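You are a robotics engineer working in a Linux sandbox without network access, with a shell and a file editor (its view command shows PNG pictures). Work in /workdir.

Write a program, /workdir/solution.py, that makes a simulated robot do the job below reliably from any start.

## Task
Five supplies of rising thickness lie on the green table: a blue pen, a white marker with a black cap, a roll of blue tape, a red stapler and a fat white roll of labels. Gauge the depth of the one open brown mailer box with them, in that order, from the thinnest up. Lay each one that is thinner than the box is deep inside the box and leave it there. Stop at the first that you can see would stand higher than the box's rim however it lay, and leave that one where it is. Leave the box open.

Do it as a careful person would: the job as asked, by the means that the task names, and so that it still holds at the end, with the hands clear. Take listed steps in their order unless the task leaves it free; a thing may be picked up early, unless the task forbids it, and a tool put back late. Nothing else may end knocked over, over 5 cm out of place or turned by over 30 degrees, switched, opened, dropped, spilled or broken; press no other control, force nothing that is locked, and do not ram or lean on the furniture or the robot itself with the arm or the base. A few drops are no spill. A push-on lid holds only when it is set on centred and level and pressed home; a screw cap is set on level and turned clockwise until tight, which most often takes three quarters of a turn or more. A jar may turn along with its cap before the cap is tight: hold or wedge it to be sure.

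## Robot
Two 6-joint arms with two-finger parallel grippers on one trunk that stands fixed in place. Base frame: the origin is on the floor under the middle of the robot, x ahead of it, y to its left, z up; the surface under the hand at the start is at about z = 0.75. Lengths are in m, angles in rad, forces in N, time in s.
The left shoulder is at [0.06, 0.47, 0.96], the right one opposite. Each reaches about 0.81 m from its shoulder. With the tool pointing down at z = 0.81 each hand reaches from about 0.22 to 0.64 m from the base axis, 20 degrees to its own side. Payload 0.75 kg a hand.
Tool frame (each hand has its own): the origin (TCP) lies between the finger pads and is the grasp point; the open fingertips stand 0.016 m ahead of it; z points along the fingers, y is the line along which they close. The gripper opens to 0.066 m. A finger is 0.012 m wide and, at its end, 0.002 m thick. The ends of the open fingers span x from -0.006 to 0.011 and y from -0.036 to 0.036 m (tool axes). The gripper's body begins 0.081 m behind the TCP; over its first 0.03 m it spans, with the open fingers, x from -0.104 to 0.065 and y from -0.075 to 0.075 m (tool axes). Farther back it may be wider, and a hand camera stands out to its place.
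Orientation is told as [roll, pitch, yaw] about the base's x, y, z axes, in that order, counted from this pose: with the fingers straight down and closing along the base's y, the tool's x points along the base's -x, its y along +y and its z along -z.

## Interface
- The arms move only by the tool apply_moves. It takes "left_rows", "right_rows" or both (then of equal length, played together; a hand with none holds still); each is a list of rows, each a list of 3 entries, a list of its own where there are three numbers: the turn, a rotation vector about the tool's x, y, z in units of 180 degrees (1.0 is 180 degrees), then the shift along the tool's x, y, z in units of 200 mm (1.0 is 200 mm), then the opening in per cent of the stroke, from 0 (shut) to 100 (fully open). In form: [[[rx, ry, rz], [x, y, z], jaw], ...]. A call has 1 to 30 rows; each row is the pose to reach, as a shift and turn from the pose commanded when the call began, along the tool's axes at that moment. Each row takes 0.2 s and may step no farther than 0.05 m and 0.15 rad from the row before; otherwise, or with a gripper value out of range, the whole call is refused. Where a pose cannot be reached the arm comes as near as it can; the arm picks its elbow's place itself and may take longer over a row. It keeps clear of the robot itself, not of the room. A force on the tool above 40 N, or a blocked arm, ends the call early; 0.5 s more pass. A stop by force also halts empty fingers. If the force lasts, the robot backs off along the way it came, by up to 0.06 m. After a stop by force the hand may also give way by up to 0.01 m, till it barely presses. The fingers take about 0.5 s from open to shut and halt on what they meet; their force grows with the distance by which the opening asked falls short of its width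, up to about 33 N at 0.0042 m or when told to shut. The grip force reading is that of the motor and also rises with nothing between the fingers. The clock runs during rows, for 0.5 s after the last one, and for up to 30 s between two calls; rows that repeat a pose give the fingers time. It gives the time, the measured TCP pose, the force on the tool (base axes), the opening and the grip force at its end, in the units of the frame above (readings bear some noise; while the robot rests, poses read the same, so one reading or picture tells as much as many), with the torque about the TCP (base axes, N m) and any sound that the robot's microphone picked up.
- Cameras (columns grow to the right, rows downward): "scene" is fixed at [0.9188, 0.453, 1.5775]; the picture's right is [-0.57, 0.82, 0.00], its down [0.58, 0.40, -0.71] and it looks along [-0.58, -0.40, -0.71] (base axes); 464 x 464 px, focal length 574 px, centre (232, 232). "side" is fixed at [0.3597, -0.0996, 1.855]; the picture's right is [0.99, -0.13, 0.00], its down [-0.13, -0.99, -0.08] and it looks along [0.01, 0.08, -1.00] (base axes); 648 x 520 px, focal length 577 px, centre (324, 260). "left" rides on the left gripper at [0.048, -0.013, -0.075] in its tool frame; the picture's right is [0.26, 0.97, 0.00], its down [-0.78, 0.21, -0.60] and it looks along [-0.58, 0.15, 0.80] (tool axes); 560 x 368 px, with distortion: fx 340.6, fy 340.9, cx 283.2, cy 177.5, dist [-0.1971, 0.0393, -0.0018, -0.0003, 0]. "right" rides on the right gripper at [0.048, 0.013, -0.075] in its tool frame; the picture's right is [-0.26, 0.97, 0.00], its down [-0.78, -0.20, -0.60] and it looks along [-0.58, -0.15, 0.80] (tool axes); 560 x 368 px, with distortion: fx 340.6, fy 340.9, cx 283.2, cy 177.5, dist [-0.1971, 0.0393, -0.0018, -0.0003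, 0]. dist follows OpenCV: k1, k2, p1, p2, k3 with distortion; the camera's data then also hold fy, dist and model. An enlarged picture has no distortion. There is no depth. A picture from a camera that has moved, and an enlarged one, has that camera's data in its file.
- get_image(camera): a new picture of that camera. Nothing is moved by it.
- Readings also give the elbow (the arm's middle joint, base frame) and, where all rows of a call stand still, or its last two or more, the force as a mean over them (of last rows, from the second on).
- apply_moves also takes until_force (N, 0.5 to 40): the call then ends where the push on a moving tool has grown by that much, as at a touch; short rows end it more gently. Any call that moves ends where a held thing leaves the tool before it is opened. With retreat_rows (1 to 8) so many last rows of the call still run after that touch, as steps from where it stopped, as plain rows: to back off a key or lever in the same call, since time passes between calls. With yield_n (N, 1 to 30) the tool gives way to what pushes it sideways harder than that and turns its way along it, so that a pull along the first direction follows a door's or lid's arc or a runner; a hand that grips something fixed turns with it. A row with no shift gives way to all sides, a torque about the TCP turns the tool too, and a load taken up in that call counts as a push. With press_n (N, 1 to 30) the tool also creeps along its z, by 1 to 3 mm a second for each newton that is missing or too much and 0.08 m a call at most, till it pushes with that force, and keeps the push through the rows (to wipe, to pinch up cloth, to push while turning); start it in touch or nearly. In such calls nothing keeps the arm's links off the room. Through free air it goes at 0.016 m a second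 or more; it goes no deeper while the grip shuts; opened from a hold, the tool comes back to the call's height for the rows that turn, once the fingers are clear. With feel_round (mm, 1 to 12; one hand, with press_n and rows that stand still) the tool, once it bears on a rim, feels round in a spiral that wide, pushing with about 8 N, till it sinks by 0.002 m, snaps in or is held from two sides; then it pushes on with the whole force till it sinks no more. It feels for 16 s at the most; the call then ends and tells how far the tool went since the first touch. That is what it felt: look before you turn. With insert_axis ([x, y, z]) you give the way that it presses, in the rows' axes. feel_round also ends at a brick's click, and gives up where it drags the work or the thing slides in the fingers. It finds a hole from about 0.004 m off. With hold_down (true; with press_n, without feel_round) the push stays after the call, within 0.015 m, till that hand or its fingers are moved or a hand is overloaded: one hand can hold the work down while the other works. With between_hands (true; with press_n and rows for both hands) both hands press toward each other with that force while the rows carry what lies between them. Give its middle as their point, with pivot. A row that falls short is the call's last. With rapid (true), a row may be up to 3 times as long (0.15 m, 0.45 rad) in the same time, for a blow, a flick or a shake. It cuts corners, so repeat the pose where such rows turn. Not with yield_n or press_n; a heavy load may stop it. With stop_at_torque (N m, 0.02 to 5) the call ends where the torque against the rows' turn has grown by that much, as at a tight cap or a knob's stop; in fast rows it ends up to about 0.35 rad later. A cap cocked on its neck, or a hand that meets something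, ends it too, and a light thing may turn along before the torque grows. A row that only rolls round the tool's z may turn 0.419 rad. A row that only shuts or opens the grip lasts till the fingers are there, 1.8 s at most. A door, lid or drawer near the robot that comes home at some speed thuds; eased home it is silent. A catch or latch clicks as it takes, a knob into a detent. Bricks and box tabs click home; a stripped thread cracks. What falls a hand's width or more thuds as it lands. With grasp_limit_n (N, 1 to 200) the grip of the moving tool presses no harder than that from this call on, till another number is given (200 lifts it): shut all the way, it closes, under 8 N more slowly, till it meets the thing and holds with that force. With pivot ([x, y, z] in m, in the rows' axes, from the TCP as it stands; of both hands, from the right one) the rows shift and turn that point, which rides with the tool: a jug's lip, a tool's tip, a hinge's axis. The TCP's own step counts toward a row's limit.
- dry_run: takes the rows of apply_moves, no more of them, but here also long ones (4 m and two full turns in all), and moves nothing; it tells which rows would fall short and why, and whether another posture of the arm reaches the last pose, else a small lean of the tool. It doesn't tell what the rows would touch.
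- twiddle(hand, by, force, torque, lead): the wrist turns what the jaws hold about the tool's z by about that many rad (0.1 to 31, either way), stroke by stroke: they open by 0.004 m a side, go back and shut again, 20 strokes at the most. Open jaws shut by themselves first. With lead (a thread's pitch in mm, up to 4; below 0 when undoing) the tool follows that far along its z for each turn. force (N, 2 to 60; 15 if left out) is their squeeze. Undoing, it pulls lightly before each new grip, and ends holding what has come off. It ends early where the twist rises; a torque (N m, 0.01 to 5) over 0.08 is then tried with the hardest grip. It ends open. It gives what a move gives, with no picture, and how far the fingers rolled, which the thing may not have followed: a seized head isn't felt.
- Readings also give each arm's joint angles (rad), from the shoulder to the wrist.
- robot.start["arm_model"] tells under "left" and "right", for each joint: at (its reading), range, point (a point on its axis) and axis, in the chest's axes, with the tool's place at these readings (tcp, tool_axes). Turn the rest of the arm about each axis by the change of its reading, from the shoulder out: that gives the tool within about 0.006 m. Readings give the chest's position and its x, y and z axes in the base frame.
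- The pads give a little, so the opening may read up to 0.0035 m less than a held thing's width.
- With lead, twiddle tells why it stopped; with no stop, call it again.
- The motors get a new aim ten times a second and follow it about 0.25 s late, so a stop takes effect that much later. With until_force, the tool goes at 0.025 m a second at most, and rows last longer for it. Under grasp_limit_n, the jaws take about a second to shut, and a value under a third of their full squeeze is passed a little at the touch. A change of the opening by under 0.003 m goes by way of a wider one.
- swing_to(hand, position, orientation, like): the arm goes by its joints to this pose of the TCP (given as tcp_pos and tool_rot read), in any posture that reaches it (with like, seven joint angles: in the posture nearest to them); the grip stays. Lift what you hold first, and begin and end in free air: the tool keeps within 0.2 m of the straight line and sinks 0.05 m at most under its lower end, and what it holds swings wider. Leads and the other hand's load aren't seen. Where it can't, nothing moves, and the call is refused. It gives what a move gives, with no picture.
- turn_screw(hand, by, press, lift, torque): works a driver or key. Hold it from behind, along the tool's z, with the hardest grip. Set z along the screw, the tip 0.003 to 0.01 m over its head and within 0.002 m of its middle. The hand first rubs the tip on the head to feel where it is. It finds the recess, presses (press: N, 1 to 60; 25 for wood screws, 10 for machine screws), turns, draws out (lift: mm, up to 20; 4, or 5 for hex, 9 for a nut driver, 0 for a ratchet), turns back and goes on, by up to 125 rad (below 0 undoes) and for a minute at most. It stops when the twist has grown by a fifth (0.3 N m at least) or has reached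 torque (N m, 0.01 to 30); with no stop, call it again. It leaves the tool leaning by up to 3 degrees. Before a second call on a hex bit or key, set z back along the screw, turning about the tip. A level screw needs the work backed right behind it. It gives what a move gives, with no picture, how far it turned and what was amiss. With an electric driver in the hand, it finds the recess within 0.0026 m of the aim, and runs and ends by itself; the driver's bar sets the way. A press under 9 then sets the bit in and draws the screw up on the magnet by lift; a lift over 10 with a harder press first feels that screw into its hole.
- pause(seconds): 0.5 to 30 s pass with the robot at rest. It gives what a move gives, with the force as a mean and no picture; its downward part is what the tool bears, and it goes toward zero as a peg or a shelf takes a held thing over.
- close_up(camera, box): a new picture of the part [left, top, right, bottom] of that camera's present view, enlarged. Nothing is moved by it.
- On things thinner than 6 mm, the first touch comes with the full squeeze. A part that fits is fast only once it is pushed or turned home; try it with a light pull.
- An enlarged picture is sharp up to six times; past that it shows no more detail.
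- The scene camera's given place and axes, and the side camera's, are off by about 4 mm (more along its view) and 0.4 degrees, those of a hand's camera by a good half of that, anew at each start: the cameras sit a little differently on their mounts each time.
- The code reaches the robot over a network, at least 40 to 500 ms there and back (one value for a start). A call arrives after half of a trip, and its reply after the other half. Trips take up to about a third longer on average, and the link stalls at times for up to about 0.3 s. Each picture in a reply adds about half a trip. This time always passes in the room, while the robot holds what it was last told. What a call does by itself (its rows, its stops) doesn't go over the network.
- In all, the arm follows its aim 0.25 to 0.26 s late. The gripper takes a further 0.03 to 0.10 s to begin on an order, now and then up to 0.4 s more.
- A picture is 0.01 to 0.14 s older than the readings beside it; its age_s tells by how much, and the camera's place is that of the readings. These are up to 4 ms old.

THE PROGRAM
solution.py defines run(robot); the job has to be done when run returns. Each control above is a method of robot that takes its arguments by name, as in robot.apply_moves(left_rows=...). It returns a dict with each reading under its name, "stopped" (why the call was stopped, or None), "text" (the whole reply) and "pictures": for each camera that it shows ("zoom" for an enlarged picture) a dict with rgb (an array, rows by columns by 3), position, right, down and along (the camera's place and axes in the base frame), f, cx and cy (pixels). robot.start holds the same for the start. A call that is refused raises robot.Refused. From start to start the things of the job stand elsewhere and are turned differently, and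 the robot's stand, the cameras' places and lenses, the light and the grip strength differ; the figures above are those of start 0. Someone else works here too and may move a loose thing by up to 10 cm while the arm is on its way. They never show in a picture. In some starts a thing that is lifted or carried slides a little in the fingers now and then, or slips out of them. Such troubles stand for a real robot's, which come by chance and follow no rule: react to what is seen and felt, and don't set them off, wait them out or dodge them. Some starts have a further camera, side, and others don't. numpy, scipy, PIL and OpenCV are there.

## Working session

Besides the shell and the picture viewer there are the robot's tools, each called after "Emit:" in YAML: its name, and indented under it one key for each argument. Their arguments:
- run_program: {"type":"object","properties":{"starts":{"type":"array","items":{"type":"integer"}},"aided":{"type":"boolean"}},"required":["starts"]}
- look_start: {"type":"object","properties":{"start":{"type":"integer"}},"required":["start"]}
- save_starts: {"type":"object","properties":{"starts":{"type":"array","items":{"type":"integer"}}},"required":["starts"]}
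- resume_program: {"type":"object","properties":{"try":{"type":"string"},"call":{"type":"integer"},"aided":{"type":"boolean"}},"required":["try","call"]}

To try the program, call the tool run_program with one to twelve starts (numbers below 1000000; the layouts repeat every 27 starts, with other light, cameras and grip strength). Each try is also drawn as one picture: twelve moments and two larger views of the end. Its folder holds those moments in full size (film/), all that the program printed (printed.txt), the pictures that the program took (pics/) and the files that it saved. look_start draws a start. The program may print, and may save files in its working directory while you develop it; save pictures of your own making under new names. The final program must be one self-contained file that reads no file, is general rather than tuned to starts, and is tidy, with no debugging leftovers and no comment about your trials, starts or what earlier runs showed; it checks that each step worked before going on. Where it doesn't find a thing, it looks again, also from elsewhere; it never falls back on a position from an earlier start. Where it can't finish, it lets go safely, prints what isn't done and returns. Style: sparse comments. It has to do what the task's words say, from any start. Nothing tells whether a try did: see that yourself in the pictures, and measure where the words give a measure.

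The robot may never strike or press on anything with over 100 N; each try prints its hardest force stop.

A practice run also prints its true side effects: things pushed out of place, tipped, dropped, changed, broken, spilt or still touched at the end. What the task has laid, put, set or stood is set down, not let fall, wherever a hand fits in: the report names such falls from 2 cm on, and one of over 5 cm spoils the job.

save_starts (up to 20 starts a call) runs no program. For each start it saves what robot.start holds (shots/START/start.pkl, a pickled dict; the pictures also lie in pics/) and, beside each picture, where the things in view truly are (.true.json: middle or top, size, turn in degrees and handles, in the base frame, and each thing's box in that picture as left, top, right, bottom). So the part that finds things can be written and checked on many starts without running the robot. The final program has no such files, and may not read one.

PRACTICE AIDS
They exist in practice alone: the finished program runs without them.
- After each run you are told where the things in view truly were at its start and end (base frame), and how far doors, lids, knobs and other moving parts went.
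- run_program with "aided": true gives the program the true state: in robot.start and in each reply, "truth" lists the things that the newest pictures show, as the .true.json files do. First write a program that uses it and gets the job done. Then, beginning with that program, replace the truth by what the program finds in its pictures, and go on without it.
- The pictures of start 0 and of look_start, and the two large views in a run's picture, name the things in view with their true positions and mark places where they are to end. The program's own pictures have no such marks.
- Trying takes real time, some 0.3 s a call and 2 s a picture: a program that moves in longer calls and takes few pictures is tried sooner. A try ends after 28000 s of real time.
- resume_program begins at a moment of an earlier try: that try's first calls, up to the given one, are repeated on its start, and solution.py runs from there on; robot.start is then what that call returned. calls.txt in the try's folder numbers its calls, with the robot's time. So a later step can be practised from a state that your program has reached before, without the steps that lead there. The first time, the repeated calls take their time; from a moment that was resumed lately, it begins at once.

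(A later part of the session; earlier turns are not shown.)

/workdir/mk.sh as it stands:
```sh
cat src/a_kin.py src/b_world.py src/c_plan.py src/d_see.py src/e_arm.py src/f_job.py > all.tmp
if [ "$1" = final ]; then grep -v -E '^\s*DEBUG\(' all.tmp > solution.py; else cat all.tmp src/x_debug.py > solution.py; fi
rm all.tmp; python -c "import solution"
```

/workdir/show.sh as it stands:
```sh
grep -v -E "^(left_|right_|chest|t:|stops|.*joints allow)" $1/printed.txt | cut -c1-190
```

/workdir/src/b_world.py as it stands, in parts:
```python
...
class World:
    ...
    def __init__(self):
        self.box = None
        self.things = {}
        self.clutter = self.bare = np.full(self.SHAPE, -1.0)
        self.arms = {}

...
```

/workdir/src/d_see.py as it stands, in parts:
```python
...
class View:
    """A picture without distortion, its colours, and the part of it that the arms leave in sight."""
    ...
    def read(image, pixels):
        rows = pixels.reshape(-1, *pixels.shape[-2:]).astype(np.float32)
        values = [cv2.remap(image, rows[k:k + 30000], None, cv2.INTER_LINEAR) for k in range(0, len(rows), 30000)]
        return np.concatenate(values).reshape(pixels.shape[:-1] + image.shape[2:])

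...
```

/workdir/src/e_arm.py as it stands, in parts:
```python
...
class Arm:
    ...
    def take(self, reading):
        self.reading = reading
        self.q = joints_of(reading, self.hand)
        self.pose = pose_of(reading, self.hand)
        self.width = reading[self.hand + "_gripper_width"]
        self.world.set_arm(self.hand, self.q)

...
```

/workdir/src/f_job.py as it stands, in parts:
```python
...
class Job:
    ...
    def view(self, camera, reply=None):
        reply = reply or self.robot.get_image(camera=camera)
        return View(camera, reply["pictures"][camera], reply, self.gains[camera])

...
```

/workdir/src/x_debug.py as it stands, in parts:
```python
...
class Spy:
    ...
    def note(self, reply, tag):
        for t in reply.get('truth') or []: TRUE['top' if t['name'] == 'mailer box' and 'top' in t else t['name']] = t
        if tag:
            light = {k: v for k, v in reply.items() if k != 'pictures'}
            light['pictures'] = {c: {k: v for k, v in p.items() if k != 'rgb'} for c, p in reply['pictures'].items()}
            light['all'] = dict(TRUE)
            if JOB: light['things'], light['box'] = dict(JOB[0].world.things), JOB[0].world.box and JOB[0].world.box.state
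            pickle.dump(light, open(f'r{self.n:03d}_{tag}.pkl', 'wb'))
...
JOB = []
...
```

Emit:
run_program:
  starts: [0,1,2,4]
  aided: true

```text
start 0: the program crashed; ended at 18 s after 5 calls; force stops 0; side effects: none; picture: runs/009_start0/film.png
truly, at the start (base frame, m): pen middle [0.272, 0.148, 0.755], turned -168.0 degrees; mailer box top [0.64, -0.015, 0.753], turned 6.0 degrees; marker pen middle [0.267, -0.092, 0.759], turned -151.0 degrees; masking tape middle [0.37, 0.331, 0.762], turned 164.0 degrees; stapler middle [0.278, -0.338, 0.766], turned -23.0 degrees; dust flap middle [0.455, 0.141, 0.981], turned to 0.0 degrees (shut 0.0, open 60.0); stapler arm middle [0.279, -0.339, 0.791], turned to -0.0 degrees (shut 0.0, open 9.0); mailer box lid middle [0.617, 0.191, 0.97], turned to 112.2 degrees (shut 0.0, open 112.0); front flap middle [0.61, 0.259, 1.148], turned to 90.0 degrees (shut 0.0, open 90.0); label roll middle [0.243, -0.45, 0.803], turned -90.0 degrees; mailer box middle [0.64, -0.014, 0.792], turned 6.0 degrees; bagged grey top middle [0.579, -0.441, 0.783], turned -91.0 degrees; bagged light blue top middle [0.579, -0.472, 0.798], turned -88.0 degrees; bagged black top middle [0.607, -0.434, 0.764], turned -92.0 degrees
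truly, at the end (base frame, m): pen middle [0.272, 0.148, 0.755], turned -168.0 degrees; mailer box top [0.64, -0.015, 0.753], turned 6.0 degrees; marker pen middle [0.267, -0.092, 0.759], turned -151.0 degrees; masking tape middle [0.37, 0.331, 0.762], turned 164.0 degrees; stapler middle [0.278, -0.338, 0.766], turned -23.0 degrees; stapler arm middle [0.279, -0.339, 0.791], turned to -0.0 degrees (shut 0.0, open 9.0); label roll middle [0.243, -0.45, 0.803], turned -90.0 degrees; dust flap middle [0.455, 0.141, 0.981], turned to 0.0 degrees (shut 0.0, open 60.0)
truly, parts that move: dust flap turns from 0 (shut) to 60 (open) degrees: 0 at the start, 0 to 0 on the way, 0 at the end; stapler arm turns from 0 (shut) to 9 (open) degrees: -0 at the start, -0 to -0 on the way, -0 at the end; mailer box lid turns from 0 (shut) to 112 (open) degrees: 112.2 at the start, 112.2 to 112.2 on the way, 112.2 at the end; front flap turns from 0 (shut) to 90 (open) degrees: 90 at the start, 90 to 90 on the way, 90 at the end
box [ 0.645 -0.023] [  6.7 112.5] 0.0806 0.5 True | err [ 5. -8.] 0.7 lid 112.2
The box is 81 mm deep: it takes the pen, marker, tape, stapler.
===== pen
go left room [ -9. 127.  91.] ends [-9. 83.] len 540 True
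go right room [119. 127.  88.] ends [164. 127.] len 579 True
Traceback (most recent call last):
  File "solution.py", line 1497, in run
    _run(Spy(robot))
    ~~~~^^^^^^^^^^^^
  File "solution.py", line 1446, in run
    left_out = job.work()
  File "solution.py", line 1423, in work
    if not self.stow(fitting[k:]):
           ~~~~~~~~~^^^^^^^^^^^^^
  File "solution.py", line 1403, in stow
    self.survey([name])
    ~~~~~~~~~~~^^^^^^^^
  File "solution.py", line 1284, in survey
    views = [self.view(camera) for camera in self.fixed]
             ~~~~~~~~~^^^^^^^^
  File "solution.py", line 1239, in view
    reply = reply or self.robot.get_image(camera=camera)
                     ~~~~~~~~~~~~~~~~~~~~^^^^^^^^^^^^^^^
  File "solution.py", line 1487, in call
    if name == 'get_image': print(f"      [{self.n} {k['camera']} t={reply['t']:.0f} cpu={time.process_time()-T0:.0f}]")
                                                                     ~~~~~^^^^^
KeyError: 't'

start 1: the program crashed; ended at 16 s after 5 calls; force stops 0; side effects: none; picture: runs/009_start1/film.png
truly, at the start (base frame, m): pen middle [0.285, 0.078, 0.755], turned -77.0 degrees; mailer box top [0.633, -0.056, 0.753], turned -178.0 degrees; marker pen middle [0.33, -0.141, 0.759], turned -107.0 degrees; masking tape middle [0.245, 0.222, 0.762], turned 3.0 degrees; stapler middle [0.36, -0.356, 0.766], turned -50.0 degrees; dust flap middle [0.471, -0.237, 0.981], turned to 0.0 degrees (shut 0.0, open 60.0); mailer box lid middle [0.639, -0.263, 0.97], turned to 112.2 degrees (shut 0.0, open 112.0); stapler arm middle [0.361, -0.357, 0.791], turned to -0.0 degrees (shut 0.0, open 9.0); front flap middle [0.642, -0.331, 1.148], turned to 90.0 degrees (shut 0.0, open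 90.0); mailer box middle [0.633, -0.057, 0.792], turned -178.0 degrees; bagged navy top middle [0.617, 0.327, 0.782], turned -88.0 degrees; label roll middle [0.245, -0.55, 0.803], turned -90.0 degrees; dust flap middle [0.806, -0.226, 0.981], turned to 0.0 degrees (shut 0.0, open 60.0)
truly, at the end (base frame, m): pen middle [0.285, 0.078, 0.755], turned -77.0 degrees; mailer box top [0.633, -0.056, 0.753], turned -178.0 degrees; marker pen middle [0.33, -0.141, 0.759], turned -107.0 degrees; masking tape middle [0.245, 0.222, 0.762], turned 3.0 degrees; stapler middle [0.36, -0.356, 0.766], turned -50.0 degrees; stapler arm middle [0.361, -0.357, 0.791], turned to -0.0 degrees (shut 0.0, open 9.0); dust flap middle [0.471, -0.237, 0.981], turned to 0.0 degrees (shut 0.0, open 60.0); label roll middle [0.245, -0.55, 0.803], turned -90.0 degrees
truly, parts that move: dust flap turns from 0 (shut) to 60 (open) degrees: 0 at the start, 0 to 0 on the way, 0 at the end; mailer box lid turns from 0 (shut) to 112 (open) degrees: 112.2 at the start, 112.2 to 112.2 on the way, 112.2 at the end; stapler arm turns from 0 (shut) to 9 (open) degrees: -0 at the start, -0 to -0 on the way, -0 at the end; front flap turns from 0 (shut) to 90 (open) degrees: 90 at the start, 90 to 90 on the way, 90 at the end; dust flap turns from 0 (shut) to 60 (open) degrees: 0 at the start, 0 to 0 on the way, 0 at the end; dust flap turns from 0 (shut) to 60 (open) degrees: 0 at the start, 0 to 0 on the way, 0 at the end
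box [ 0.637 -0.055] [181.7 112.3] 0.0804 0.53 True | err [4. 1.] -0.3 lid 112.2
The box is 80 mm deep: it takes the pen, marker, tape, stapler.
===== pen
go left room [127. 127.  91.] ends [140. 127.] len 567 True
go right room [ 19. 127.  87.] ends [19. 84.] len 564 True
Traceback (most recent call last):
  File "solution.py", line 1497, in run
    _run(Spy(robot))
    ~~~~^^^^^^^^^^^^
  File "solution.py", line 1446, in run
    left_out = job.work()
  File "solution.py", line 1423, in work
    if not self.stow(fitting[k:]):
           ~~~~~~~~~^^^^^^^^^^^^^
  File "solution.py", line 1403, in stow
    self.survey([name])
    ~~~~~~~~~~~^^^^^^^^
  File "solution.py", line 1284, in survey
    views = [self.view(camera) for camera in self.fixed]
             ~~~~~~~~~^^^^^^^^
  File "solution.py", line 1239, in view
    reply = reply or self.robot.get_image(camera=camera)
                     ~~~~~~~~~~~~~~~~~~~~^^^^^^^^^^^^^^^
  File "solution.py", line 1487, in call
    if name == 'get_image': print(f"      [{self.n} {k['camera']} t={reply['t']:.0f} cpu={time.process_time()-T0:.0f}]")
                                                                     ~~~~~^^^^^
KeyError: 't'

start 2: the program crashed; ended at 16 s after 5 calls; force stops 0; side effects: none; picture: runs/009_start2/film.png
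truly, at the start (base frame, m): pen middle [0.287, 0.113, 0.755], turned 132.0 degrees; mailer box top [0.647, 0.04, 0.753], turned -177.0 degrees; marker pen middle [0.378, -0.029, 0.759], turned 71.0 degrees; masking tape middle [0.345, 0.346, 0.762], turned 124.0 degrees; stapler middle [0.362, -0.303, 0.766], turned 165.0 degrees; dust flap middle [0.489, -0.144, 0.981], turned to 0.0 degrees (shut 0.0, open 60.0); stapler arm middle [0.361, -0.303, 0.791], turned to -0.0 degrees (shut 0.0, open 9.0); mailer box lid middle [0.657, -0.167, 0.97], turned to 112.2 degrees (shut 0.0, open 112.0); front flap middle [0.661, -0.235, 1.148], turned to 90.0 degrees (shut 0.0, open 90.0); label roll middle [0.273, -0.45, 0.803], turned -90.0 degrees
truly, at the end (base frame, m): pen middle [0.287, 0.113, 0.755], turned 132.0 degrees; mailer box top [0.647, 0.04, 0.753], turned -177.0 degrees; marker pen middle [0.378, -0.029, 0.759], turned 71.0 degrees; masking tape middle [0.345, 0.346, 0.762], turned 124.0 degrees; stapler middle [0.362, -0.303, 0.766], turned 165.0 degrees; label roll middle [0.273, -0.45, 0.803], turned -90.0 degrees; stapler arm middle [0.361, -0.303, 0.791], turned to -0.0 degrees (shut 0.0, open 9.0); dust flap middle [0.489, -0.144, 0.981], turned to 0.0 degrees (shut 0.0, open 60.0)
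truly, parts that move: dust flap turns from 0 (shut) to 60 (open) degrees: 0 at the start, 0 to 0 on the way, 0 at the end; stapler arm turns from 0 (shut) to 9 (open) degrees: -0 at the start, -0 to -0 on the way, -0 at the end; mailer box lid turns from 0 (shut) to 112 (open) degrees: 112.2 at the start, 112.2 to 112.2 on the way, 112.2 at the end; front flap turns from 0 (shut) to 90 (open) degrees: 90 at the start, 90 to 90 on the way, 90 at the end
box [0.639 0.044] [183.2 112.3] 0.0804 0.44 True | err [-8.  4.] 0.2 lid 112.2
The box is 80 mm deep: it takes the pen, marker, tape, stapler.
===== pen
go left room [102. 127.  87.] ends [102. 127.] len 501 True
go right room [ 12. 127.  80.] ends [12. 83.] len 546 True
Traceback (most recent call last):
  File "solution.py", line 1497, in run
    _run(Spy(robot))
    ~~~~^^^^^^^^^^^^
  File "solution.py", line 1446, in run
    left_out = job.work()
  File "solution.py", line 1423, in work
    if not self.stow(fitting[k:]):
           ~~~~~~~~~^^^^^^^^^^^^^
  File "solution.py", line 1403, in stow
    self.survey([name])
    ~~~~~~~~~~~^^^^^^^^
  File "solution.py", line 1284, in survey
    views = [self.view(camera) for camera in self.fixed]
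             ~~~~~~~~~^^^^^^^^
  File "solution.py", line 1239, in view
    reply = reply or self.robot.get_image(camera=camera)
                     ~~~~~~~~~~~~~~~~~~~~^^^^^^^^^^^^^^^
  File "solution.py", line 1487, in call
    if name == 'get_image': print(f"      [{self.n} {k['camera']} t={reply['t']:.0f} cpu={time.process_time()-T0:.0f}]")
                                                                     ~~~~~^^^^^
KeyError: 't'

start 4: the program crashed; ended at 16 s after 5 calls; force stops 0; side effects: none; picture: runs/009_start4/film.png
truly, at the start (base frame, m): pen middle [0.334, 0.108, 0.755], turned -26.0 degrees; mailer box top [0.662, 0.122, 0.753], turned -176.0 degrees; marker pen middle [0.282, -0.042, 0.759], turned 149.0 degrees; masking tape middle [0.306, 0.3, 0.762], turned 111.0 degrees; stapler middle [0.297, -0.21, 0.766], turned -156.0 degrees; dust flap middle [0.507, -0.064, 0.981], turned to 0.0 degrees (shut 0.0, open 60.0); stapler arm middle [0.296, -0.211, 0.791], turned to -0.0 degrees (shut 0.0, open 9.0); label roll middle [0.356, -0.35, 0.803], turned -90.0 degrees; mailer box lid middle [0.676, -0.085, 0.97], turned to 112.2 degrees (shut 0.0, open 112.0); front flap middle [0.68, -0.153, 1.148], turned to 90.0 degrees (shut 0.0, open 90.0); bagged navy top middle [0.617, 0.527, 0.782], turned -88.0 degrees; mailer box middle [0.662, 0.121, 0.792], turned -176.0 degrees
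truly, at the end (base frame, m): pen middle [0.334, 0.108, 0.755], turned -26.0 degrees; mailer box top [0.662, 0.122, 0.753], turned -176.0 degrees; marker pen middle [0.282, -0.042, 0.759], turned 149.0 degrees; masking tape middle [0.306, 0.3, 0.762], turned 111.0 degrees; stapler middle [0.297, -0.21, 0.766], turned -156.0 degrees; stapler arm middle [0.296, -0.211, 0.791], turned to -0.0 degrees (shut 0.0, open 9.0); label roll middle [0.356, -0.35, 0.803], turned -90.0 degrees
truly, parts that move: dust flap turns from 0 (shut) to 60 (open) degrees: 0 at the start, 0 to 0 on the way, 0 at the end; stapler arm turns from 0 (shut) to 9 (open) degrees: -0 at the start, -0 to -0 on the way, -0 at the end; mailer box lid turns from 0 (shut) to 112 (open) degrees: 112.2 at the start, 112.2 to 112.2 on the way, 112.2 at the end; front flap turns from 0 (shut) to 90 (open) degrees: 90 at the start, 90 to 90 on the way, 90 at the end
box [0.655 0.119] [184.1 112.3] 0.0792 0.45 True | err [-7. -3.] 0.1 lid 112.2
The box is 79 mm deep: it takes the pen, marker, tape, stapler.
===== pen
go left room [ 58. 127.  97.] ends [207. 127.] len 624 True
go right room [ 73. 127.  74.] ends [73. 83.] len 606 True
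Traceback (most recent call last):
  File "solution.py", line 1497, in run
    _run(Spy(robot))
    ~~~~^^^^^^^^^^^^
  File "solution.py", line 1446, in run
    left_out = job.work()
  File "solution.py", line 1423, in work
    if not self.stow(fitting[k:]):
           ~~~~~~~~~^^^^^^^^^^^^^
  File "solution.py", line 1403, in stow
    self.survey([name])
    ~~~~~~~~~~~^^^^^^^^
  File "solution.py", line 1284, in survey
    views = [self.view(camera) for camera in self.fixed]
             ~~~~~~~~~^^^^^^^^
  File "solution.py", line 1239, in view
    reply = reply or self.robot.get_image(camera=camera)
                     ~~~~~~~~~~~~~~~~~~~~^^^^^^^^^^^^^^^
  File "solution.py", line 1487, in call
    if name == 'get_image': print(f"      [{self.n} {k['camera']} t={reply['t']:.0f} cpu={time.process_time()-T0:.0f}]")
                                                                     ~~~~~^^^^^
KeyError: 't'
```

```bash
cd /workdir && python - <<'E'
import pickle
print(pickle.load(open('runs/009_start0/r005_side.pkl','rb')).keys())
s=open('src/f_job.py').read()
s=s.replace('''        return View(camera, reply["pictures"][camera], reply, self.gains[camera])''','''        return View(camera, reply["pictures"][camera], self.world.reading, self.gains[camera])''')
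open('src/f_job.py','w').write(s)
s=open('src/e_arm.py').read()
s=s.replace("        self.reading = reading\n","        self.reading = self.world.reading = reading\n")
open('src/e_arm.py','w').write(s)
s=open('src/b_world.py').read()
s=s.replace("        self.box = None\n","        self.box = self.reading = None\n")
open('src/b_world.py','w').write(s)
s=open('src/x_debug.py').read()
s=s.replace("light = {k: v for k, v in reply.items() if k != 'pictures'}","light = {k: v for k, v in {**(JOB[0].world.reading if JOB else {}), **reply}.items() if k != 'pictures'}")
s=s.replace("t={reply['t']:.0f}","t={JOB[0].world.reading['t']:.0f}")
open('src/x_debug.py','w').write(s)
E
sh mk.sh
```

```text
dict_keys(['stopped', 'text', 'taken', 'truth', 'pictures', 'all', 'things', 'box'])
```

Emit:
run_program:
  starts: [0,1]
  aided: true

```text
start 0: the program ran to its end; ended at 580 s after 320 calls; force stops 0; side effects: mailer was pushed out of place; picture: runs/010_start0/film.png
truly, at the start (base frame, m): pen middle [0.272, 0.148, 0.755], turned -168.0 degrees; mailer box top [0.64, -0.015, 0.753], turned 6.0 degrees; marker pen middle [0.267, -0.092, 0.759], turned -151.0 degrees; masking tape middle [0.37, 0.331, 0.762], turned 164.0 degrees; stapler middle [0.278, -0.338, 0.766], turned -23.0 degrees; dust flap middle [0.455, 0.141, 0.981], turned to 0.0 degrees (shut 0.0, open 60.0); stapler arm middle [0.279, -0.339, 0.791], turned to -0.0 degrees (shut 0.0, open 9.0); mailer box lid middle [0.617, 0.191, 0.97], turned to 112.2 degrees (shut 0.0, open 112.0); front flap middle [0.61, 0.259, 1.148], turned to 90.0 degrees (shut 0.0, open 90.0); label roll middle [0.243, -0.45, 0.803], turned -90.0 degrees; mailer box middle [0.64, -0.014, 0.792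], turned 6.0 degrees; bagged grey top middle [0.579, -0.441, 0.783], turned -91.0 degrees; bagged light blue top middle [0.579, -0.472, 0.798], turned -88.0 degrees; bagged black top middle [0.607, -0.434, 0.764], turned -92.0 degrees
truly, at the end (base frame, m): pen middle [0.598, -0.072, 0.758], turned -43.0 degrees; mailer box top [0.692, -0.015, 0.753], turned 3.0 degrees; marker pen middle [0.311, 0.011, 0.759], turned 87.0 degrees; masking tape middle [0.37, 0.331, 0.762], turned 164.0 degrees; stapler middle [0.278, -0.338, 0.766], turned -23.0 degrees; stapler arm middle [0.279, -0.339, 0.791], turned to -0.0 degrees (shut 0.0, open 9.0); label roll middle [0.243, -0.45, 0.803], turned -90.0 degrees
truly, parts that move: dust flap turns from 0 (shut) to 60 (open) degrees: 0 at the start, 0 to 0.9 on the way, 0.9 at the end; stapler arm turns from 0 (shut) to 9 (open) degrees: -0 at the start, -0 to -0 on the way, -0 at the end; mailer box lid turns from 0 (shut) to 112 (open) degrees: 112.2 at the start, 112.2 to 175 on the way, 175 at the end; front flap turns from 0 (shut) to 90 (open) degrees: 90 at the start, 0 to 90 on the way, 0 at the end; dust flap turns from 0 (shut) to 60 (open) degrees: 0 at the start, 0 to 0 on the way, 0 at the end; dust flap turns from 0 (shut) to 60 (open) degrees: 0 at the start, 0 to 0 on the way, 0 at the end
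. 46. 87.] ends [127.  53.] len 756 True
      [295 right t=536 cpu=135]
  follow marker [ 8.7 -6.6 -1.8  6.9] 0.58 1.0 | err [  8. -15.] -2 tilt 0 z [0.75, 0.768]
   lower 14 pos [ 2.8 -3.5 11. ] [-6.3, -9.5, 7.8]
   lower 11 pos [ 2.9 -3.   8.5] [-7.0, -10.1, 7.7]
   lower 8 pos [ 2.6 -2.2  5.5] [-6.6, -8.7, 7.5]
   lower 5 pos [ 2.6 -1.7  4.2] [-7.2, -7.0, 9.7]
   lower 2 pos [ 3.2 -0.9  4.1] [-8.1, -13.2, 14.2]
   lower -1 pos [ 3.9 -0.3  4.2] [-9.3, -15.3, 18.9]
   relaxed [ 4.2 -0.2  4.2] [-1.6, -1.4, 1.5]
      [304 right t=545 cpu=135]
  follow marker [-1.2 14.   3.8  7.9] 0.13 1.0 | err [ 7. -1.] 2 tilt 0 z [0.75, 0.768]
  offset [3.3 4.3 2.6] short 4.2
Trying again: the marker is not between the fingers.
go right room [43. 67. 87.] ends [ 66. 127.] len 747 True
      [307 side t=552 cpu=136]
      [308 scene t=552 cpu=136]
box [ 0.698 -0.023] [  3.7 177.6] 0.0792 0.65 False | err [ 6. -8.] 0.7 lid 175.0
  spot tape [0.37  0.324 0.    0.75 ] 1.62 | err [-0. -7.] 0 tilt 0 z [0.75, 0.775]
  spot stapler [ 0.281 -0.348  5.917  0.75 ] 1.58 | err [  3. -10.] 2 tilt 0 z [0.75, 0.782]
  spot labels [ 0.247 -0.458  0.     0.75 ] 1.07 | err [ 4. -8.] 0 tilt 0 z [0.75, 0.856]
  spot marker [0.31  0.003 1.513 0.75 ] 1.44 | err [-1. -8.] -0 tilt 0 z [0.75, 0.768]
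  spot pen [ 0.598 -0.079  5.542  0.75 ] 1.63 | err [ 0. -7.] 1 tilt 162 z [0.752, 0.765]
   plan stapler [-0.51   1.     0.16   0.153 -0.014 -0.805  0.    -0.105 -0.038  0.322  0.181  0.053 -0.015] 4.3
   plan tape [ 0.216 -1.    -0.465  1.     0.     0.604  1.867 -0.129  0.045  2.886  0.022  0.275 -0.001] 8.17
   plan marker [-0.586 -1.    -0.031  0.    -0.039 -0.843  0.    -0.072 -0.077  0.516  0.172 -0.269  0.003] 5.07
go right room [43. 46. 87.] ends [127.  53.] len 756 True
      [310 right t=564 cpu=142]
  follow marker [ 9.4  5.3 -1.8  7.4] 0.55 1.0 | err [ 9. -3.] -2 tilt 0 z [0.75, 0.768]
   lower 14 pos [ 3.  -3.3 10.9] [-6.8, -9.9, 6.5]
   lower 11 pos [ 3.  -2.6  8.5] [-7.1, -9.0, 7.4]
   lower 8 pos [ 3.3 -1.9  6.3] [-2.5, -5.8, 6.9]
   lower 5 pos [ 3.  -1.6  4.2] [-7.5, -10.9, 11.3]
   lower 2 pos [ 3.6 -0.8  4.3] [-7.6, -12.5, 14.5]
   relaxed [ 3.7 -0.7  4.2] [-1.9, 0.1, 0.7]
      [318 right t=573 cpu=142]
  follow marker [-0.1 13.3  4.8  7.8] 0.13 1.0 | err [ 9. 11.] 3 tilt 0 z [0.75, 0.768]
  offset [2.9 3.8 3. ] short 4.3
Trying again: the marker is not between the fingers.
Not done: not in the box: marker, tape, stapler
go right room [43. 67. 87.] ends [ 67. 127.] len 738 True

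start 1: the program ran to its end; ended at 890 s after 386 calls; force stops 0; side effects: none; picture: runs/010_start1/film.png
truly, at the start (base frame, m): pen middle [0.285, 0.078, 0.755], turned -77.0 degrees; mailer box top [0.633, -0.056, 0.753], turned -178.0 degrees; marker pen middle [0.33, -0.141, 0.759], turned -107.0 degrees; masking tape middle [0.245, 0.222, 0.762], turned 3.0 degrees; stapler middle [0.36, -0.356, 0.766], turned -50.0 degrees; dust flap middle [0.471, -0.237, 0.981], turned to 0.0 degrees (shut 0.0, open 60.0); mailer box lid middle [0.639, -0.263, 0.97], turned to 112.2 degrees (shut 0.0, open 112.0); stapler arm middle [0.361, -0.357, 0.791], turned to -0.0 degrees (shut 0.0, open 9.0); front flap middle [0.642, -0.331, 1.148], turned to 90.0 degrees (shut 0.0, open 90.0); mailer box middle [0.633, -0.057, 0.792], turned -178.0 degrees; bagged navy top middle [0.617, 0.327, 0.782], turned -88.0 degrees; label roll middle [0.245, -0.55, 0.803], turned -90.0 degrees; dust flap middle [0.806, -0.226, 0.981], turned to 0.0 degrees (shut 0.0, open 60.0)
truly, at the end (base frame, m): pen middle [0.584, 0.034, 0.758], turned -168.0 degrees; mailer box top [0.633, -0.056, 0.753], turned -178.0 degrees; marker pen middle [0.595, 0.004, 0.762], turned 7.0 degrees; masking tape middle [0.623, -0.126, 0.765], turned -171.0 degrees; stapler middle [0.36, -0.356, 0.766], turned -50.0 degrees; stapler arm middle [0.361, -0.357, 0.791], turned to -0.0 degrees (shut 0.0, open 9.0); dust flap middle [0.471, -0.238, 0.981], turned to 0.5 degrees (shut 0.0, open 60.0); label roll middle [0.245, -0.55, 0.803], turned -90.0 degrees
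truly, parts that move: dust flap turns from 0 (shut) to 60 (open) degrees: 0 at the start, 0 to 0.3 on the way, 0.3 at the end; mailer box lid turns from 0 (shut) to 112 (open) degrees: 112.2 at the start, 112.2 to 112.6 on the way, 112.6 at the end; stapler arm turns from 0 (shut) to 9 (open) degrees: -0 at the start, -0 to -0 on the way, -0 at the end; front flap turns from 0 (shut) to 90 (open) degrees: 90 at the start, 0 to 90.1 on the way, 90.1 at the end; dust flap turns from 0 (shut) to 60 (open) degrees: 0 at the start, 0 to 0.1 on the way, 0.1 at the end; dust flap turns from 0 (shut) to 60 (open) degrees: 0 at the start, 0 to 0.5 on the way, 0.5 at the end; front flap turns from 0 (shut) to 90 (open) degrees: 0 at the start, 0 to 0 on the way, 0 at the end; front flap turns from 0 (shut) to 90 (open) degrees: 0 at the start, 0 to 0 on the way, 0 at the end
 0.102 0.75 ] 1.35 | err [-2. -0.] -1 tilt 18 z [0.75, 0.773]
  spot pen [0.584 0.034 3.344 0.75 ] 1.43 | err [0. 0.] -0 tilt 179 z [0.753, 0.763]
  search {'stapler'} [ 0.35 -0.36  0.75] right
go right room [ 32. 177.  93.] ends [85. 32.] len 906 True
      [358 right t=814 cpu=195]
  spot stapler None 0 
  search {'stapler'} [ 0.62 -0.39  0.75] right
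go right room [ 32. 156.  76.] ends [32. 76.] len 267 True
      [360 right t=818 cpu=195]
  spot stapler None 0 
  search {'stapler'} [ 0.35 -0.36  0.75] right
go right room [ 26. 123.  76.] ends [76. 26.] len 648 True
      [363 right t=828 cpu=198]
  spot stapler None 0 
  search {'stapler'} [ 0.47 -0.06  0.75] right
go right room [ 24. 177.  78.] ends [26. 24.] len 489 True
      [365 right t=833 cpu=200]
  spot stapler None 0 
  search {'stapler'} [0.32 0.3  0.75] left
go right room [ 24. 177.  78.] ends [24. 85.] len 864 True
go left room [127. 177.  94.] ends [127. 218.] len 648 True
      [368 left t=841 cpu=201]
  spot stapler None 0 
  search {'stapler'} [0.26 0.06 0.75] left
go left room [ 52. 177.  73.] ends [218.  52.] len 453 True
      [370 left t=845 cpu=201]
  spot stapler None 0 
  search {'stapler'} [ 0.53 -0.21  0.75] left
go left room [ 52. 177.  73.] ends [ 52. 106.] len 351 True
      [372 left t=849 cpu=201]
  spot stapler None 0 
  search {'stapler'} [ 0.26 -0.57  0.75] right
go left room [ 69. 177. 109.] ends [106. 127.] len 789 True
go right room [ 43. 152.  98.] ends [85. 99.] len 1125 True
      [375 right t=860 cpu=203]
  spot stapler [ 0.384 -0.378  5.386  0.75 ] 0.29 | err [ 24. -22.] -1 tilt 0 z [0.75, 0.782]
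  search {'stapler'} [0.5  0.09 0.75] left
go right room [ 44. 154.  98.] ends [99. 85.] len 1125 True
go left room [112. 177. 100.] ends [127. 197.] len 789 True
      [378 left t=871 cpu=206]
  spot stapler None 0 
  search {'stapler'} [0.44 0.39 0.75] left
go left room [197. 177.  95.] ends [197. 216.] len 261 True
      [380 left t=874 cpu=206]
  spot stapler None 0 
  search {'stapler'} [ 0.23 -0.18  0.75] right
go left room [127. 177.  95.] ends [216. 127.] len 846 True
go right room [ 67. 177.  99.] ends [85. 67.] len 354 True
      [383 right t=880 cpu=207]
  spot stapler None 0 
  search {'stapler'} [ 0.65 -0.21  0.75] right
go right room [ 47. 177.  69.] ends [67. 56.] len 660 True
      [385 right t=885 cpu=207]
  spot stapler None 0 
Trying again: not found: stapler.
Not done: not in the box: stapler
go right room [ 56. 177.  69.] ends [56. 85.] len 939 True
```

```bash
cd /workdir; sh show.sh runs/010_start0 | grep -v -E "^\s+\[|lower|plan (stapler|tape)" | head -120
```

```text
box [ 0.645 -0.023] [  6.7 112.5] 0.0806 0.5 True | err [ 5. -8.] 0.7 lid 112.2
The box is 81 mm deep: it takes the pen, marker, tape, stapler.
===== pen
go left room [ -9. 127.  91.] ends [-9. 83.] len 540 True
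go right room [119. 127.  88.] ends [164. 127.] len 579 True
box [ 0.645 -0.023] [  6.7 112.6] 0.0808 0.59 False | err [ 5. -8.] 0.7 lid 112.2
  spot tape [0.371 0.324 0.    0.75 ] 1.59 | err [ 1. -7.] 0 tilt 0 z [0.75, 0.775]
  spot stapler [ 0.281 -0.348  5.917  0.75 ] 1.38 | err [  3. -10.] 2 tilt 0 z [0.75, 0.782]
  spot labels [ 0.246 -0.458  0.     0.75 ] 0.88 | err [ 3. -8.] 0 tilt 0 z [0.75, 0.856]
  spot marker [ 0.269 -0.099  3.641  0.75 ] 1.18 | err [ 2. -7.] -0 tilt 0 z [0.75, 0.768]
  spot pen [0.274 0.14  3.352 0.75 ] 1.5 | err [ 2. -8.] 0 tilt 0 z [0.75, 0.76]
   plan marker [-0.489 -0.197 -0.248  0.    -0.005 -0.715  0.    -0.044 -0.07   0.713  0.107 -0.649 -0.   ] 1.78
   plan pen [-0.702  0.221 -0.1    0.     0.026  0.197  0.    -0.098 -0.083 -1.045 -0.204  0.128 -0.003] 5.09
   plan marker [-0.489 -1.    -0.248  0.    -0.008 -0.507  0.    -0.045 -0.067  0.746 -0.059 -0.587 -0.002] 1.41
   plan pen [-0.702  1.    -0.1    0.     0.024  0.242  0.    -0.099 -0.084 -1.041 -0.199  0.131 -0.012] 4.07
   relay pen [ 0.27   0.     0.011  0.    -0.    -0.001  0.    -0.064  0.035 -1.64   0.     0.     0.   ] 0.0
go left room [40. 40. 97.] ends [83. 40.] len 498 True
  follow pen [-2.3  0.6  2.3  0.3] 0.85 0.88 | err [-0. -8.] 2 tilt 0 z [0.75, 0.76]
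   relaxed [ 0.5 -1.6  0.5] [-4.7, 7.4, 0.1]
  follow pen [ 0.4  1.1 -0.2  0.7] 0.83 0.88 | err [-0. -6.] 2 tilt 0 z [0.75, 0.76]
  offset [-0.6  2.6  0.5] short 0.3
  width 0.0086
  lay at [ 0.296  0.035 -1.64   0.75 ] fall 0.0
go left room [30. 40. 85.] ends [30. 63.] len 291 True
box [ 0.645 -0.023] [  6.7 112.6] 0.0808 0.59 False | err [ 5. -8.] 0.7 lid 112.2
   relaxed [ 1.4 -1.3  0.6] [-3.4, 7.3, -0.2]
  before release 0.0086 | err [-4. -2.] 2 tilt 3 z [0.75, 0.761]
  follow pen [ 1.9 -1.8 -0.1 -1.9] 0.86 0.88 | err [-2. -4.] 2 tilt 0 z [0.75, 0.76]
go left room [46. 24. 85.] ends [57. 83.] len 684 True
box [ 0.645 -0.023] [  6.6 112.6] 0.0804 0.59 False | err [ 5. -8.] 0.6 lid 112.2
  spot tape [0.371 0.324 0.    0.75 ] 1.79 | err [ 1. -7.] 0 tilt 0 z [0.75, 0.775]
  spot stapler [ 0.281 -0.348  5.918  0.75 ] 1.58 | err [  3. -10.] 2 tilt 0 z [0.75, 0.782]
  spot labels [ 0.246 -0.458  0.     0.75 ] 1.08 | err [ 3. -8.] 0 tilt 0 z [0.75, 0.856]
  spot marker [ 0.269 -0.099  3.643  0.75 ] 1.38 | err [ 2. -7.] -0 tilt 0 z [0.75, 0.768]
  spot pen [0.301 0.03  4.617 0.75 ] 1.16 | err [ 1. -7.] 1 tilt 0 z [0.75, 0.76]
   plan marker [-0.489 -1.    -0.248  0.     0.003 -0.467  0.    -0.041 -0.063  0.693 -0.181 -0.571  0.   ] 1.42
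   plan pen [-0.702 -1.    -0.1    0.     0.024  0.234  0.    -0.099 -0.084 -1.051 -0.2    0.134 -0.013] 2.86
go right room [46. 41. 71.] ends [127.  60.] len 675 True
  follow pen [ 1.8  3.4 -0.9 -0.8] 0.56 0.54 | err [ 3. -3.] -0 tilt 0 z [0.75, 0.76]
   relaxed [ 1.   0.7 -0.6] [-3.4, -5.2, -1.9]
  follow pen [0.9 1.1 0.6 3.4] 0.57 0.54 | err [ 4. -2.] 0 tilt 0 z [0.75, 0.76]
  offset [ 0.5  0.1 -0.5] short -0.7
  width 0.0088
  lay at [ 0.547 -0.091 -0.962  0.753] fall 0.014
go right room [22. 39. 69.] ends [64. 22.] len 516 True
STOP t: 106.5
stopped in row 7 (right hand): the held thing left the tool; the commanded pose is now the measured one
Trying again: the right arm halted (stopped in row 7 (right hand): the held thing left the tool; the commanded pose is now the measured one).
go right room [ 33. 115.  69.] ends [ 33. 127.] len 801 True
box [ 0.645 -0.023] [  6.7 112.6] 0.0807 0.59 False | err [ 5. -8.] 0.7 lid 112.2
  spot tape [0.371 0.324 0.    0.75 ] 1.79 | err [ 1. -7.] 0 tilt 0 z [0.75, 0.775]
  spot stapler [ 0.281 -0.348  5.917  0.75 ] 1.57 | err [  3. -10.] 2 tilt 0 z [0.75, 0.782]
  spot labels [ 0.246 -0.458  0.     0.75 ] 1.08 | err [ 3. -8.] 0 tilt 0 z [0.75, 0.856]
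  spot marker [ 0.269 -0.099  3.641  0.75 ] 1.38 | err [ 2. -7.] -0 tilt 0 z [0.75, 0.768]
  spot pen [0.368 0.02  5.018 0.75 ] 1.0 | err [-2. -6.] -0 tilt 179 z [0.75, 0.76]
   plan marker [-0.35  -0.987 -0.132  0.    -0.006 -0.501  0.    -0.046 -0.066  0.747 -0.056 -0.579 -0.013] 1.22
   plan pen [-0.702  1.    -0.1    0.     0.024  0.234  0.    -0.099 -0.084 -1.051 -0.2    0.134 -0.013] 4.05
   relay pen [ 0.13   0.     0.591  0.    -0.045 -0.376  0.    -0.05   0.157 -1.649  0.     0.     0.   ] 1.33
go left room [24. 40. 87.] ends [83. 24.] len 642 True
  follow pen [1.5 4.9 1.5 2.2] 0.42 0.46 | err [-0. -2.] 1 tilt 179 z [0.75, 0.76]
   relaxed [ 3.  -1.3  1. ] [-3.8, 3.8, 2.4]
  follow pen [-1.4  0.8 -1.   1.6] 0.5 0.54 | err [-2. -1.] -0 tilt 179 z [0.75, 0.76]
  offset [-3.5  2.6 -0.3] short 0.9
  width 0.0114
  lay at [ 0.305  0.088 -1.649  0.75 ] fall 0.0
go left room [23. 40. 88.] ends [23. 55.] len 186 True
box [ 0.645 -0.023] [  6.7 112.6] 0.0806 0.59 False | err [ 5. -8.] 0.7 lid 112.2
STOP t: 150.2
stopped in row 1 (left hand): the held thing left the tool; the commanded pose is now the measured one
Trying again: the left arm halted (stopped in row 1 (left hand): the held thing left the tool; the commanded pose is now the measured one).
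go left room [48. 88. 89.] ends [52. 83.] len 573 True
box [ 0.645 -0.023] [  6.7 112.6] 0.0807 0.59 False | err [ 5. -8.] 0.7 lid 112.2
  spot tape [0.371 0.324 0.    0.75 ] 1.79 | err [ 1. -7.] 0 tilt 0 z [0.75, 0.775]
  spot stapler [ 0.281 -0.348  5.918  0.75 ] 1.57 | err [  3. -10.] 2 tilt 0 z [0.75, 0.782]
  spot labels [ 0.246 -0.458  0.     0.75 ] 1.08 | err [ 3. -8.] 0 tilt 0 z [0.75, 0.856]
  spot marker [ 0.269 -0.099  3.641  0.75 ] 1.38 | err [ 2. -7.] -0 tilt 0 z [0.75, 0.768]
  spot pen [0.252 0.096 4.812 0.75 ] 1.31 | err [ 1. -6.] -0 tilt 54 z [0.746, 0.762]
   plan marker [-0.944 -0.225 -0.381  0.    -0.007 -0.496  0.    -0.047 -0.066  0.742 -0.066 -0.589 -0.027] 1.16
   plan pen [-0.702  1.    -0.1    0.     0.024  0.234  0.    -0.099 -0.084 -1.051 -0.2    0.134 -0.013] 4.08
   relay pen [ 0.544  0.    -0.879  0.     0.039  0.067  0.    -0.052  0.036 -1.465  0.     0.     0.   ] 2.69
go left room [ 29.  40. 111.] ends [83. 29.] len 552 True
  follow pen [-5.  -3.8  2.  -1.9] 0.42 0.42 | err [ -4. -10.] 2 tilt 54 z [0.746, 0.762]
   relaxed [-1.4 -1.  -0.8] [-4.8, 11.1, -1.0]
  follow pen [-0.2  2.2 -0.6 -1.4] 0.46 0.45 | err [-4. -8.] 1 tilt 54 z [0.746, 0.762]
  offset [ 3.1  1.2 -0.6] short -1.3
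  width 0.008
  lay at [ 0.303  0.079 -1.465  0.75 ] fall 0.0
go left room [ 43.  39. 107.] ends [43. 63.] len 111 True
box [ 0.645 -0.023] [  6.7 112.6] 0.0808 0.59 False | err [ 5. -8.] 0.7 lid 112.2
   relaxed [ 2.3  0.5 -0.8] [-2.9, 6.8, -1.1]
  before release 0.0079 | err [ -7. -12.] 2 tilt 54 z [0.745, 0.764]
  follow pen [1.6 5.1 1.4 2.2] 0.42 0.38 | err [-5. -7.] 3 tilt 54 z [0.746, 0.762]
go left room [ 48.  23. 108.] ends [62. 83.] len 648 True
box [ 0.645 -0.023] [  6.7 112.6] 0.0806 0.59 False | err [ 5. -8.] 0.7 lid 112.2
  spot tape [0.371 0.324 0.    0.75 ] 1.79 | err [ 1. -7.] 0 tilt 0 z [0.75, 0.775]
  spot stapler [ 0.28  -0.348  5.916  0.75 ] 1.58 | err [  2. -10.] 2 tilt 0 z [0.75, 0.782]
  spot labels [ 0.246 -0.458  0.     0.75 ] 1.08 | err [ 3. -8.] 0 tilt 0 z [0.75, 0.856]
  spot marker [ 0.269 -0.099  3.642  0.75 ] 1.38 | err [ 2. -7.] -0 tilt 0 z [0.75, 0.768]
  spot pen [0.311 0.084 4.783 0.75 ] 1.42 | err [ 1. -7.] 0 tilt 54 z [0.746, 0.762]
   plan marker [-0.944 -1.    -0.381  0.    -0.007 -0.496  0.    -0.047 -0.066  0.742 -0.066 -0.589 -0.027] 1.15
   plan pen [-0.702 -1.    -0.1    0.     0.024  0.234  0.    -0.099 -0.084 -1.051 -0.2    0.134 -0.013] 2.87
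go right room [47. 40. 70.] ends [127.  57.] len 768 True
  follow pen [ 1.3  3.7 -0.6  1.7] 0.5 0.47 | err [ 2. -3.] -1 tilt 54 z [0.746, 0.762]
   relaxed [ 3.4 -2.1 -0.4] [2.9, 8.5, 1.3]
  follow pen [ 1.1 -0.4 -0.5  1. ] 0.56 0.54 | err [ 3. -3.] -1 tilt 54 z [0.746, 0.762]
  offset [ 1.9 -2.4  0. ] short -0.5
  width 0.009
  lay at [ 0.548 -0.092 -0.961  0.753] fall 0.014
go right room [22. 39. 69.] ends [54. 22.] len 435 True
box [ 0.703 -0.013] [  3.8 112.4] 0.0793 0.45 True | err [ 7. -8.] -0.2 lid 175.0
Trying again: the box has moved.
   plan pen [-0.702  0.    -0.1    0.     0.024  0.234  0.    -0.113 -0.093 -0.914 -0.312  0.337 -0.01 ] 9.24
  lay at [ 0.601 -0.084 -0.954  0.753] fall 0.02
go right room [-7. 44. 69.] ends [-7. 17.] len 171 True
box [ 0.7   -0.016] [  4.2 175.6] 0.0792 0.55 True | err [ 6. -9.] 1.2 lid 175.0
Trying again: the box has moved.
   plan pen [-0.702  0.    -0.1    0.     0.024  0.234  0.    -0.113 -0.093 -0.93  -0.299  0.325 -0.009] 8.61
  lay at [ 0.598 -0.087 -0.955  0.753] fall 0.02
go right room [18. 44. 69.] ends [20. 18.] len 141 True
box [ 0.7   -0.016] [  4.1 176.5] 0.0791 0.56 False | err [ 6. -9.] 1.1 lid 175.0
```

View /workdir/runs/010_start0/film.png

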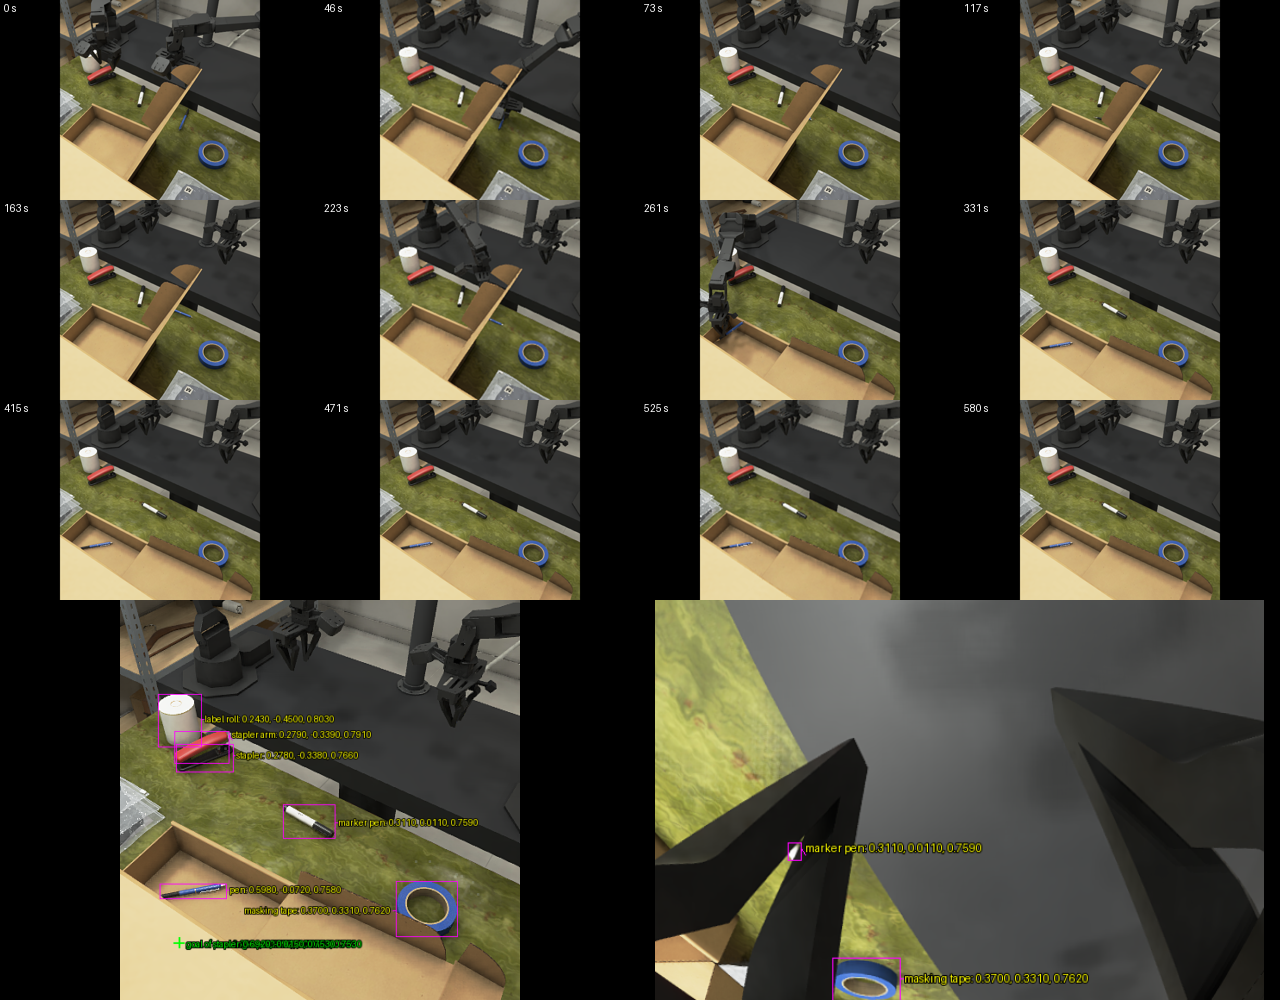

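```bash
cd /workdir && grep -n -B3 -A28 "lay at \[ 0.548" runs/010_start0/printed.txt | cut -c1-200 | head -70; sed -n 125,145p runs/010_start0/calls.txt; ls runs/010_start0/film; grep -A16 "STOP t: 106" runs/010_start0/printed.txt
```

```text
234-  follow pen [ 1.1 -0.4 -0.5  1. ] 0.56 0.54 | err [ 3. -3.] -1 tilt 54 z [0.746, 0.762]
235-  offset [ 1.9 -2.4  0. ] short -0.5
236-  width 0.009
237:  lay at [ 0.548 -0.092 -0.961  0.753] fall 0.014
238-go right room [22. 39. 69.] ends [54. 22.] len 435 True
239-      [136 side t=243 cpu=59]
240-      [137 scene t=243 cpu=59]
241-box [ 0.703 -0.013] [  3.8 112.4] 0.0793 0.45 True | err [ 7. -8.] -0.2 lid 175.0
242-Trying again: the box has moved.
243-   plan pen [-0.702  0.    -0.1    0.     0.024  0.234  0.    -0.113 -0.093 -0.914 -0.312  0.337 -0.01 ] 9.24
244-  lay at [ 0.601 -0.084 -0.954  0.753] fall 0.02
245-go right room [-7. 44. 69.] ends [-7. 17.] len 171 True
246-      [140 side t=252 cpu=62]
247-      [141 scene t=252 cpu=62]
248-box [ 0.7   -0.016] [  4.2 175.6] 0.0792 0.55 True | err [ 6. -9.] 1.2 lid 175.0
249-Trying again: the box has moved.
250-   plan pen [-0.702  0.    -0.1    0.     0.024  0.234  0.    -0.113 -0.093 -0.93  -0.299  0.325 -0.009] 8.61
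251-  lay at [ 0.598 -0.087 -0.955  0.753] fall 0.02
252-go right room [18. 44. 69.] ends [20. 18.] len 141 True
253-      [144 side t=260 cpu=63]
254-      [145 scene t=260 cpu=63]
255-box [ 0.7   -0.016] [  4.1 176.5] 0.0791 0.56 False | err [ 6. -9.] 1.1 lid 175.0
256-   lower 14 pos [ 0.7 -5.5  9.3] [7.2, 4.0, 4.5]
257-   lower 11 pos [ 0.5 -5.1  6.2] [7.1, 4.1, 5.2]
258-   lower 8 pos [ 0.3 -5.4  3.6] [7.6, 5.3, 4.6]
259-   lower 5 pos [ 0.2 -5.4  0.9] [7.3, 4.0, 3.6]
260-   lower 2 pos [-0.2 -5.5 -2. ] [5.9, 5.0, 5.3]
261-   lower -1 pos [-0.5 -5.8 -6.2] [2.3, 1.1, 4.8]
262-   relaxed [-0.  -7.9 -7.6] [17.0, 12.5, -1.5]
263-      [153 right t=269 cpu=64]
264-  before release 0.0084 | err [13.  3.] -18 tilt 108 z [0.747, 0.834]
265-      [156 right t=273 cpu=64]
125 227.3 s apply_moves
126 228.3 s apply_moves
127 229.3 s apply_moves
128 230.3 s apply_moves
129 231.3 s apply_moves
130 232.3 s apply_moves
131 233.3 s apply_moves
132 233.6 s get_image
133 235.3 s apply_moves
134 236.9 s apply_moves
135 243.1 s apply_moves
136 243.3 s get_image
137 243.8 s get_image
138 246.5 s apply_moves
139 252.2 s apply_moves
140 252.5 s get_image
141 252.9 s get_image
142 255.7 s apply_moves
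143 259.8 s apply_moves
144 260.1 s get_image
145 260.5 s get_image
00_0s.png
01_46s.png
02_73s.png
03_117s.png
04_163s.png
05_223s.png
06_261s.png
07_331s.png
08_415s.png
09_471s.png
10_525s.png
11_580s.png
STOP t: 106.5
left_tcp_pos: [0.0486, 0.2011, 0.9717]
left_tool_rot: [-0.003, -0.002, -1.574]
left_contact_force: [0.2, 0.8, -0.9]
left_torque: [-0.24, -0.04, -0.04]
left_gripper_width: 0.0278
left_gripper_force: 0.1
left_joint angles: [1.611, -0.25, 0.0, 2.138, 0.003, 1.25, 0.037]
left_elbow: [0.061, 0.4877, 1.2664]
right_tcp_pos: [0.4311, -0.0408, 0.8775]
right_tool_rot: [0.049, 0.132, -1.124]
right_contact_force: [15.3, 18.4, 0.2]
right_torque: [-0.24, 0.04, 0.02]
right_gripper_width: 0.0001
right_gripper_force: 25.9
right_joint angles: [0.82, 0.782, 0.0, 0.977, 0.11, 1.29, 1.922]
right_elbow: [0.234, -0.2849, 1.1302]
```

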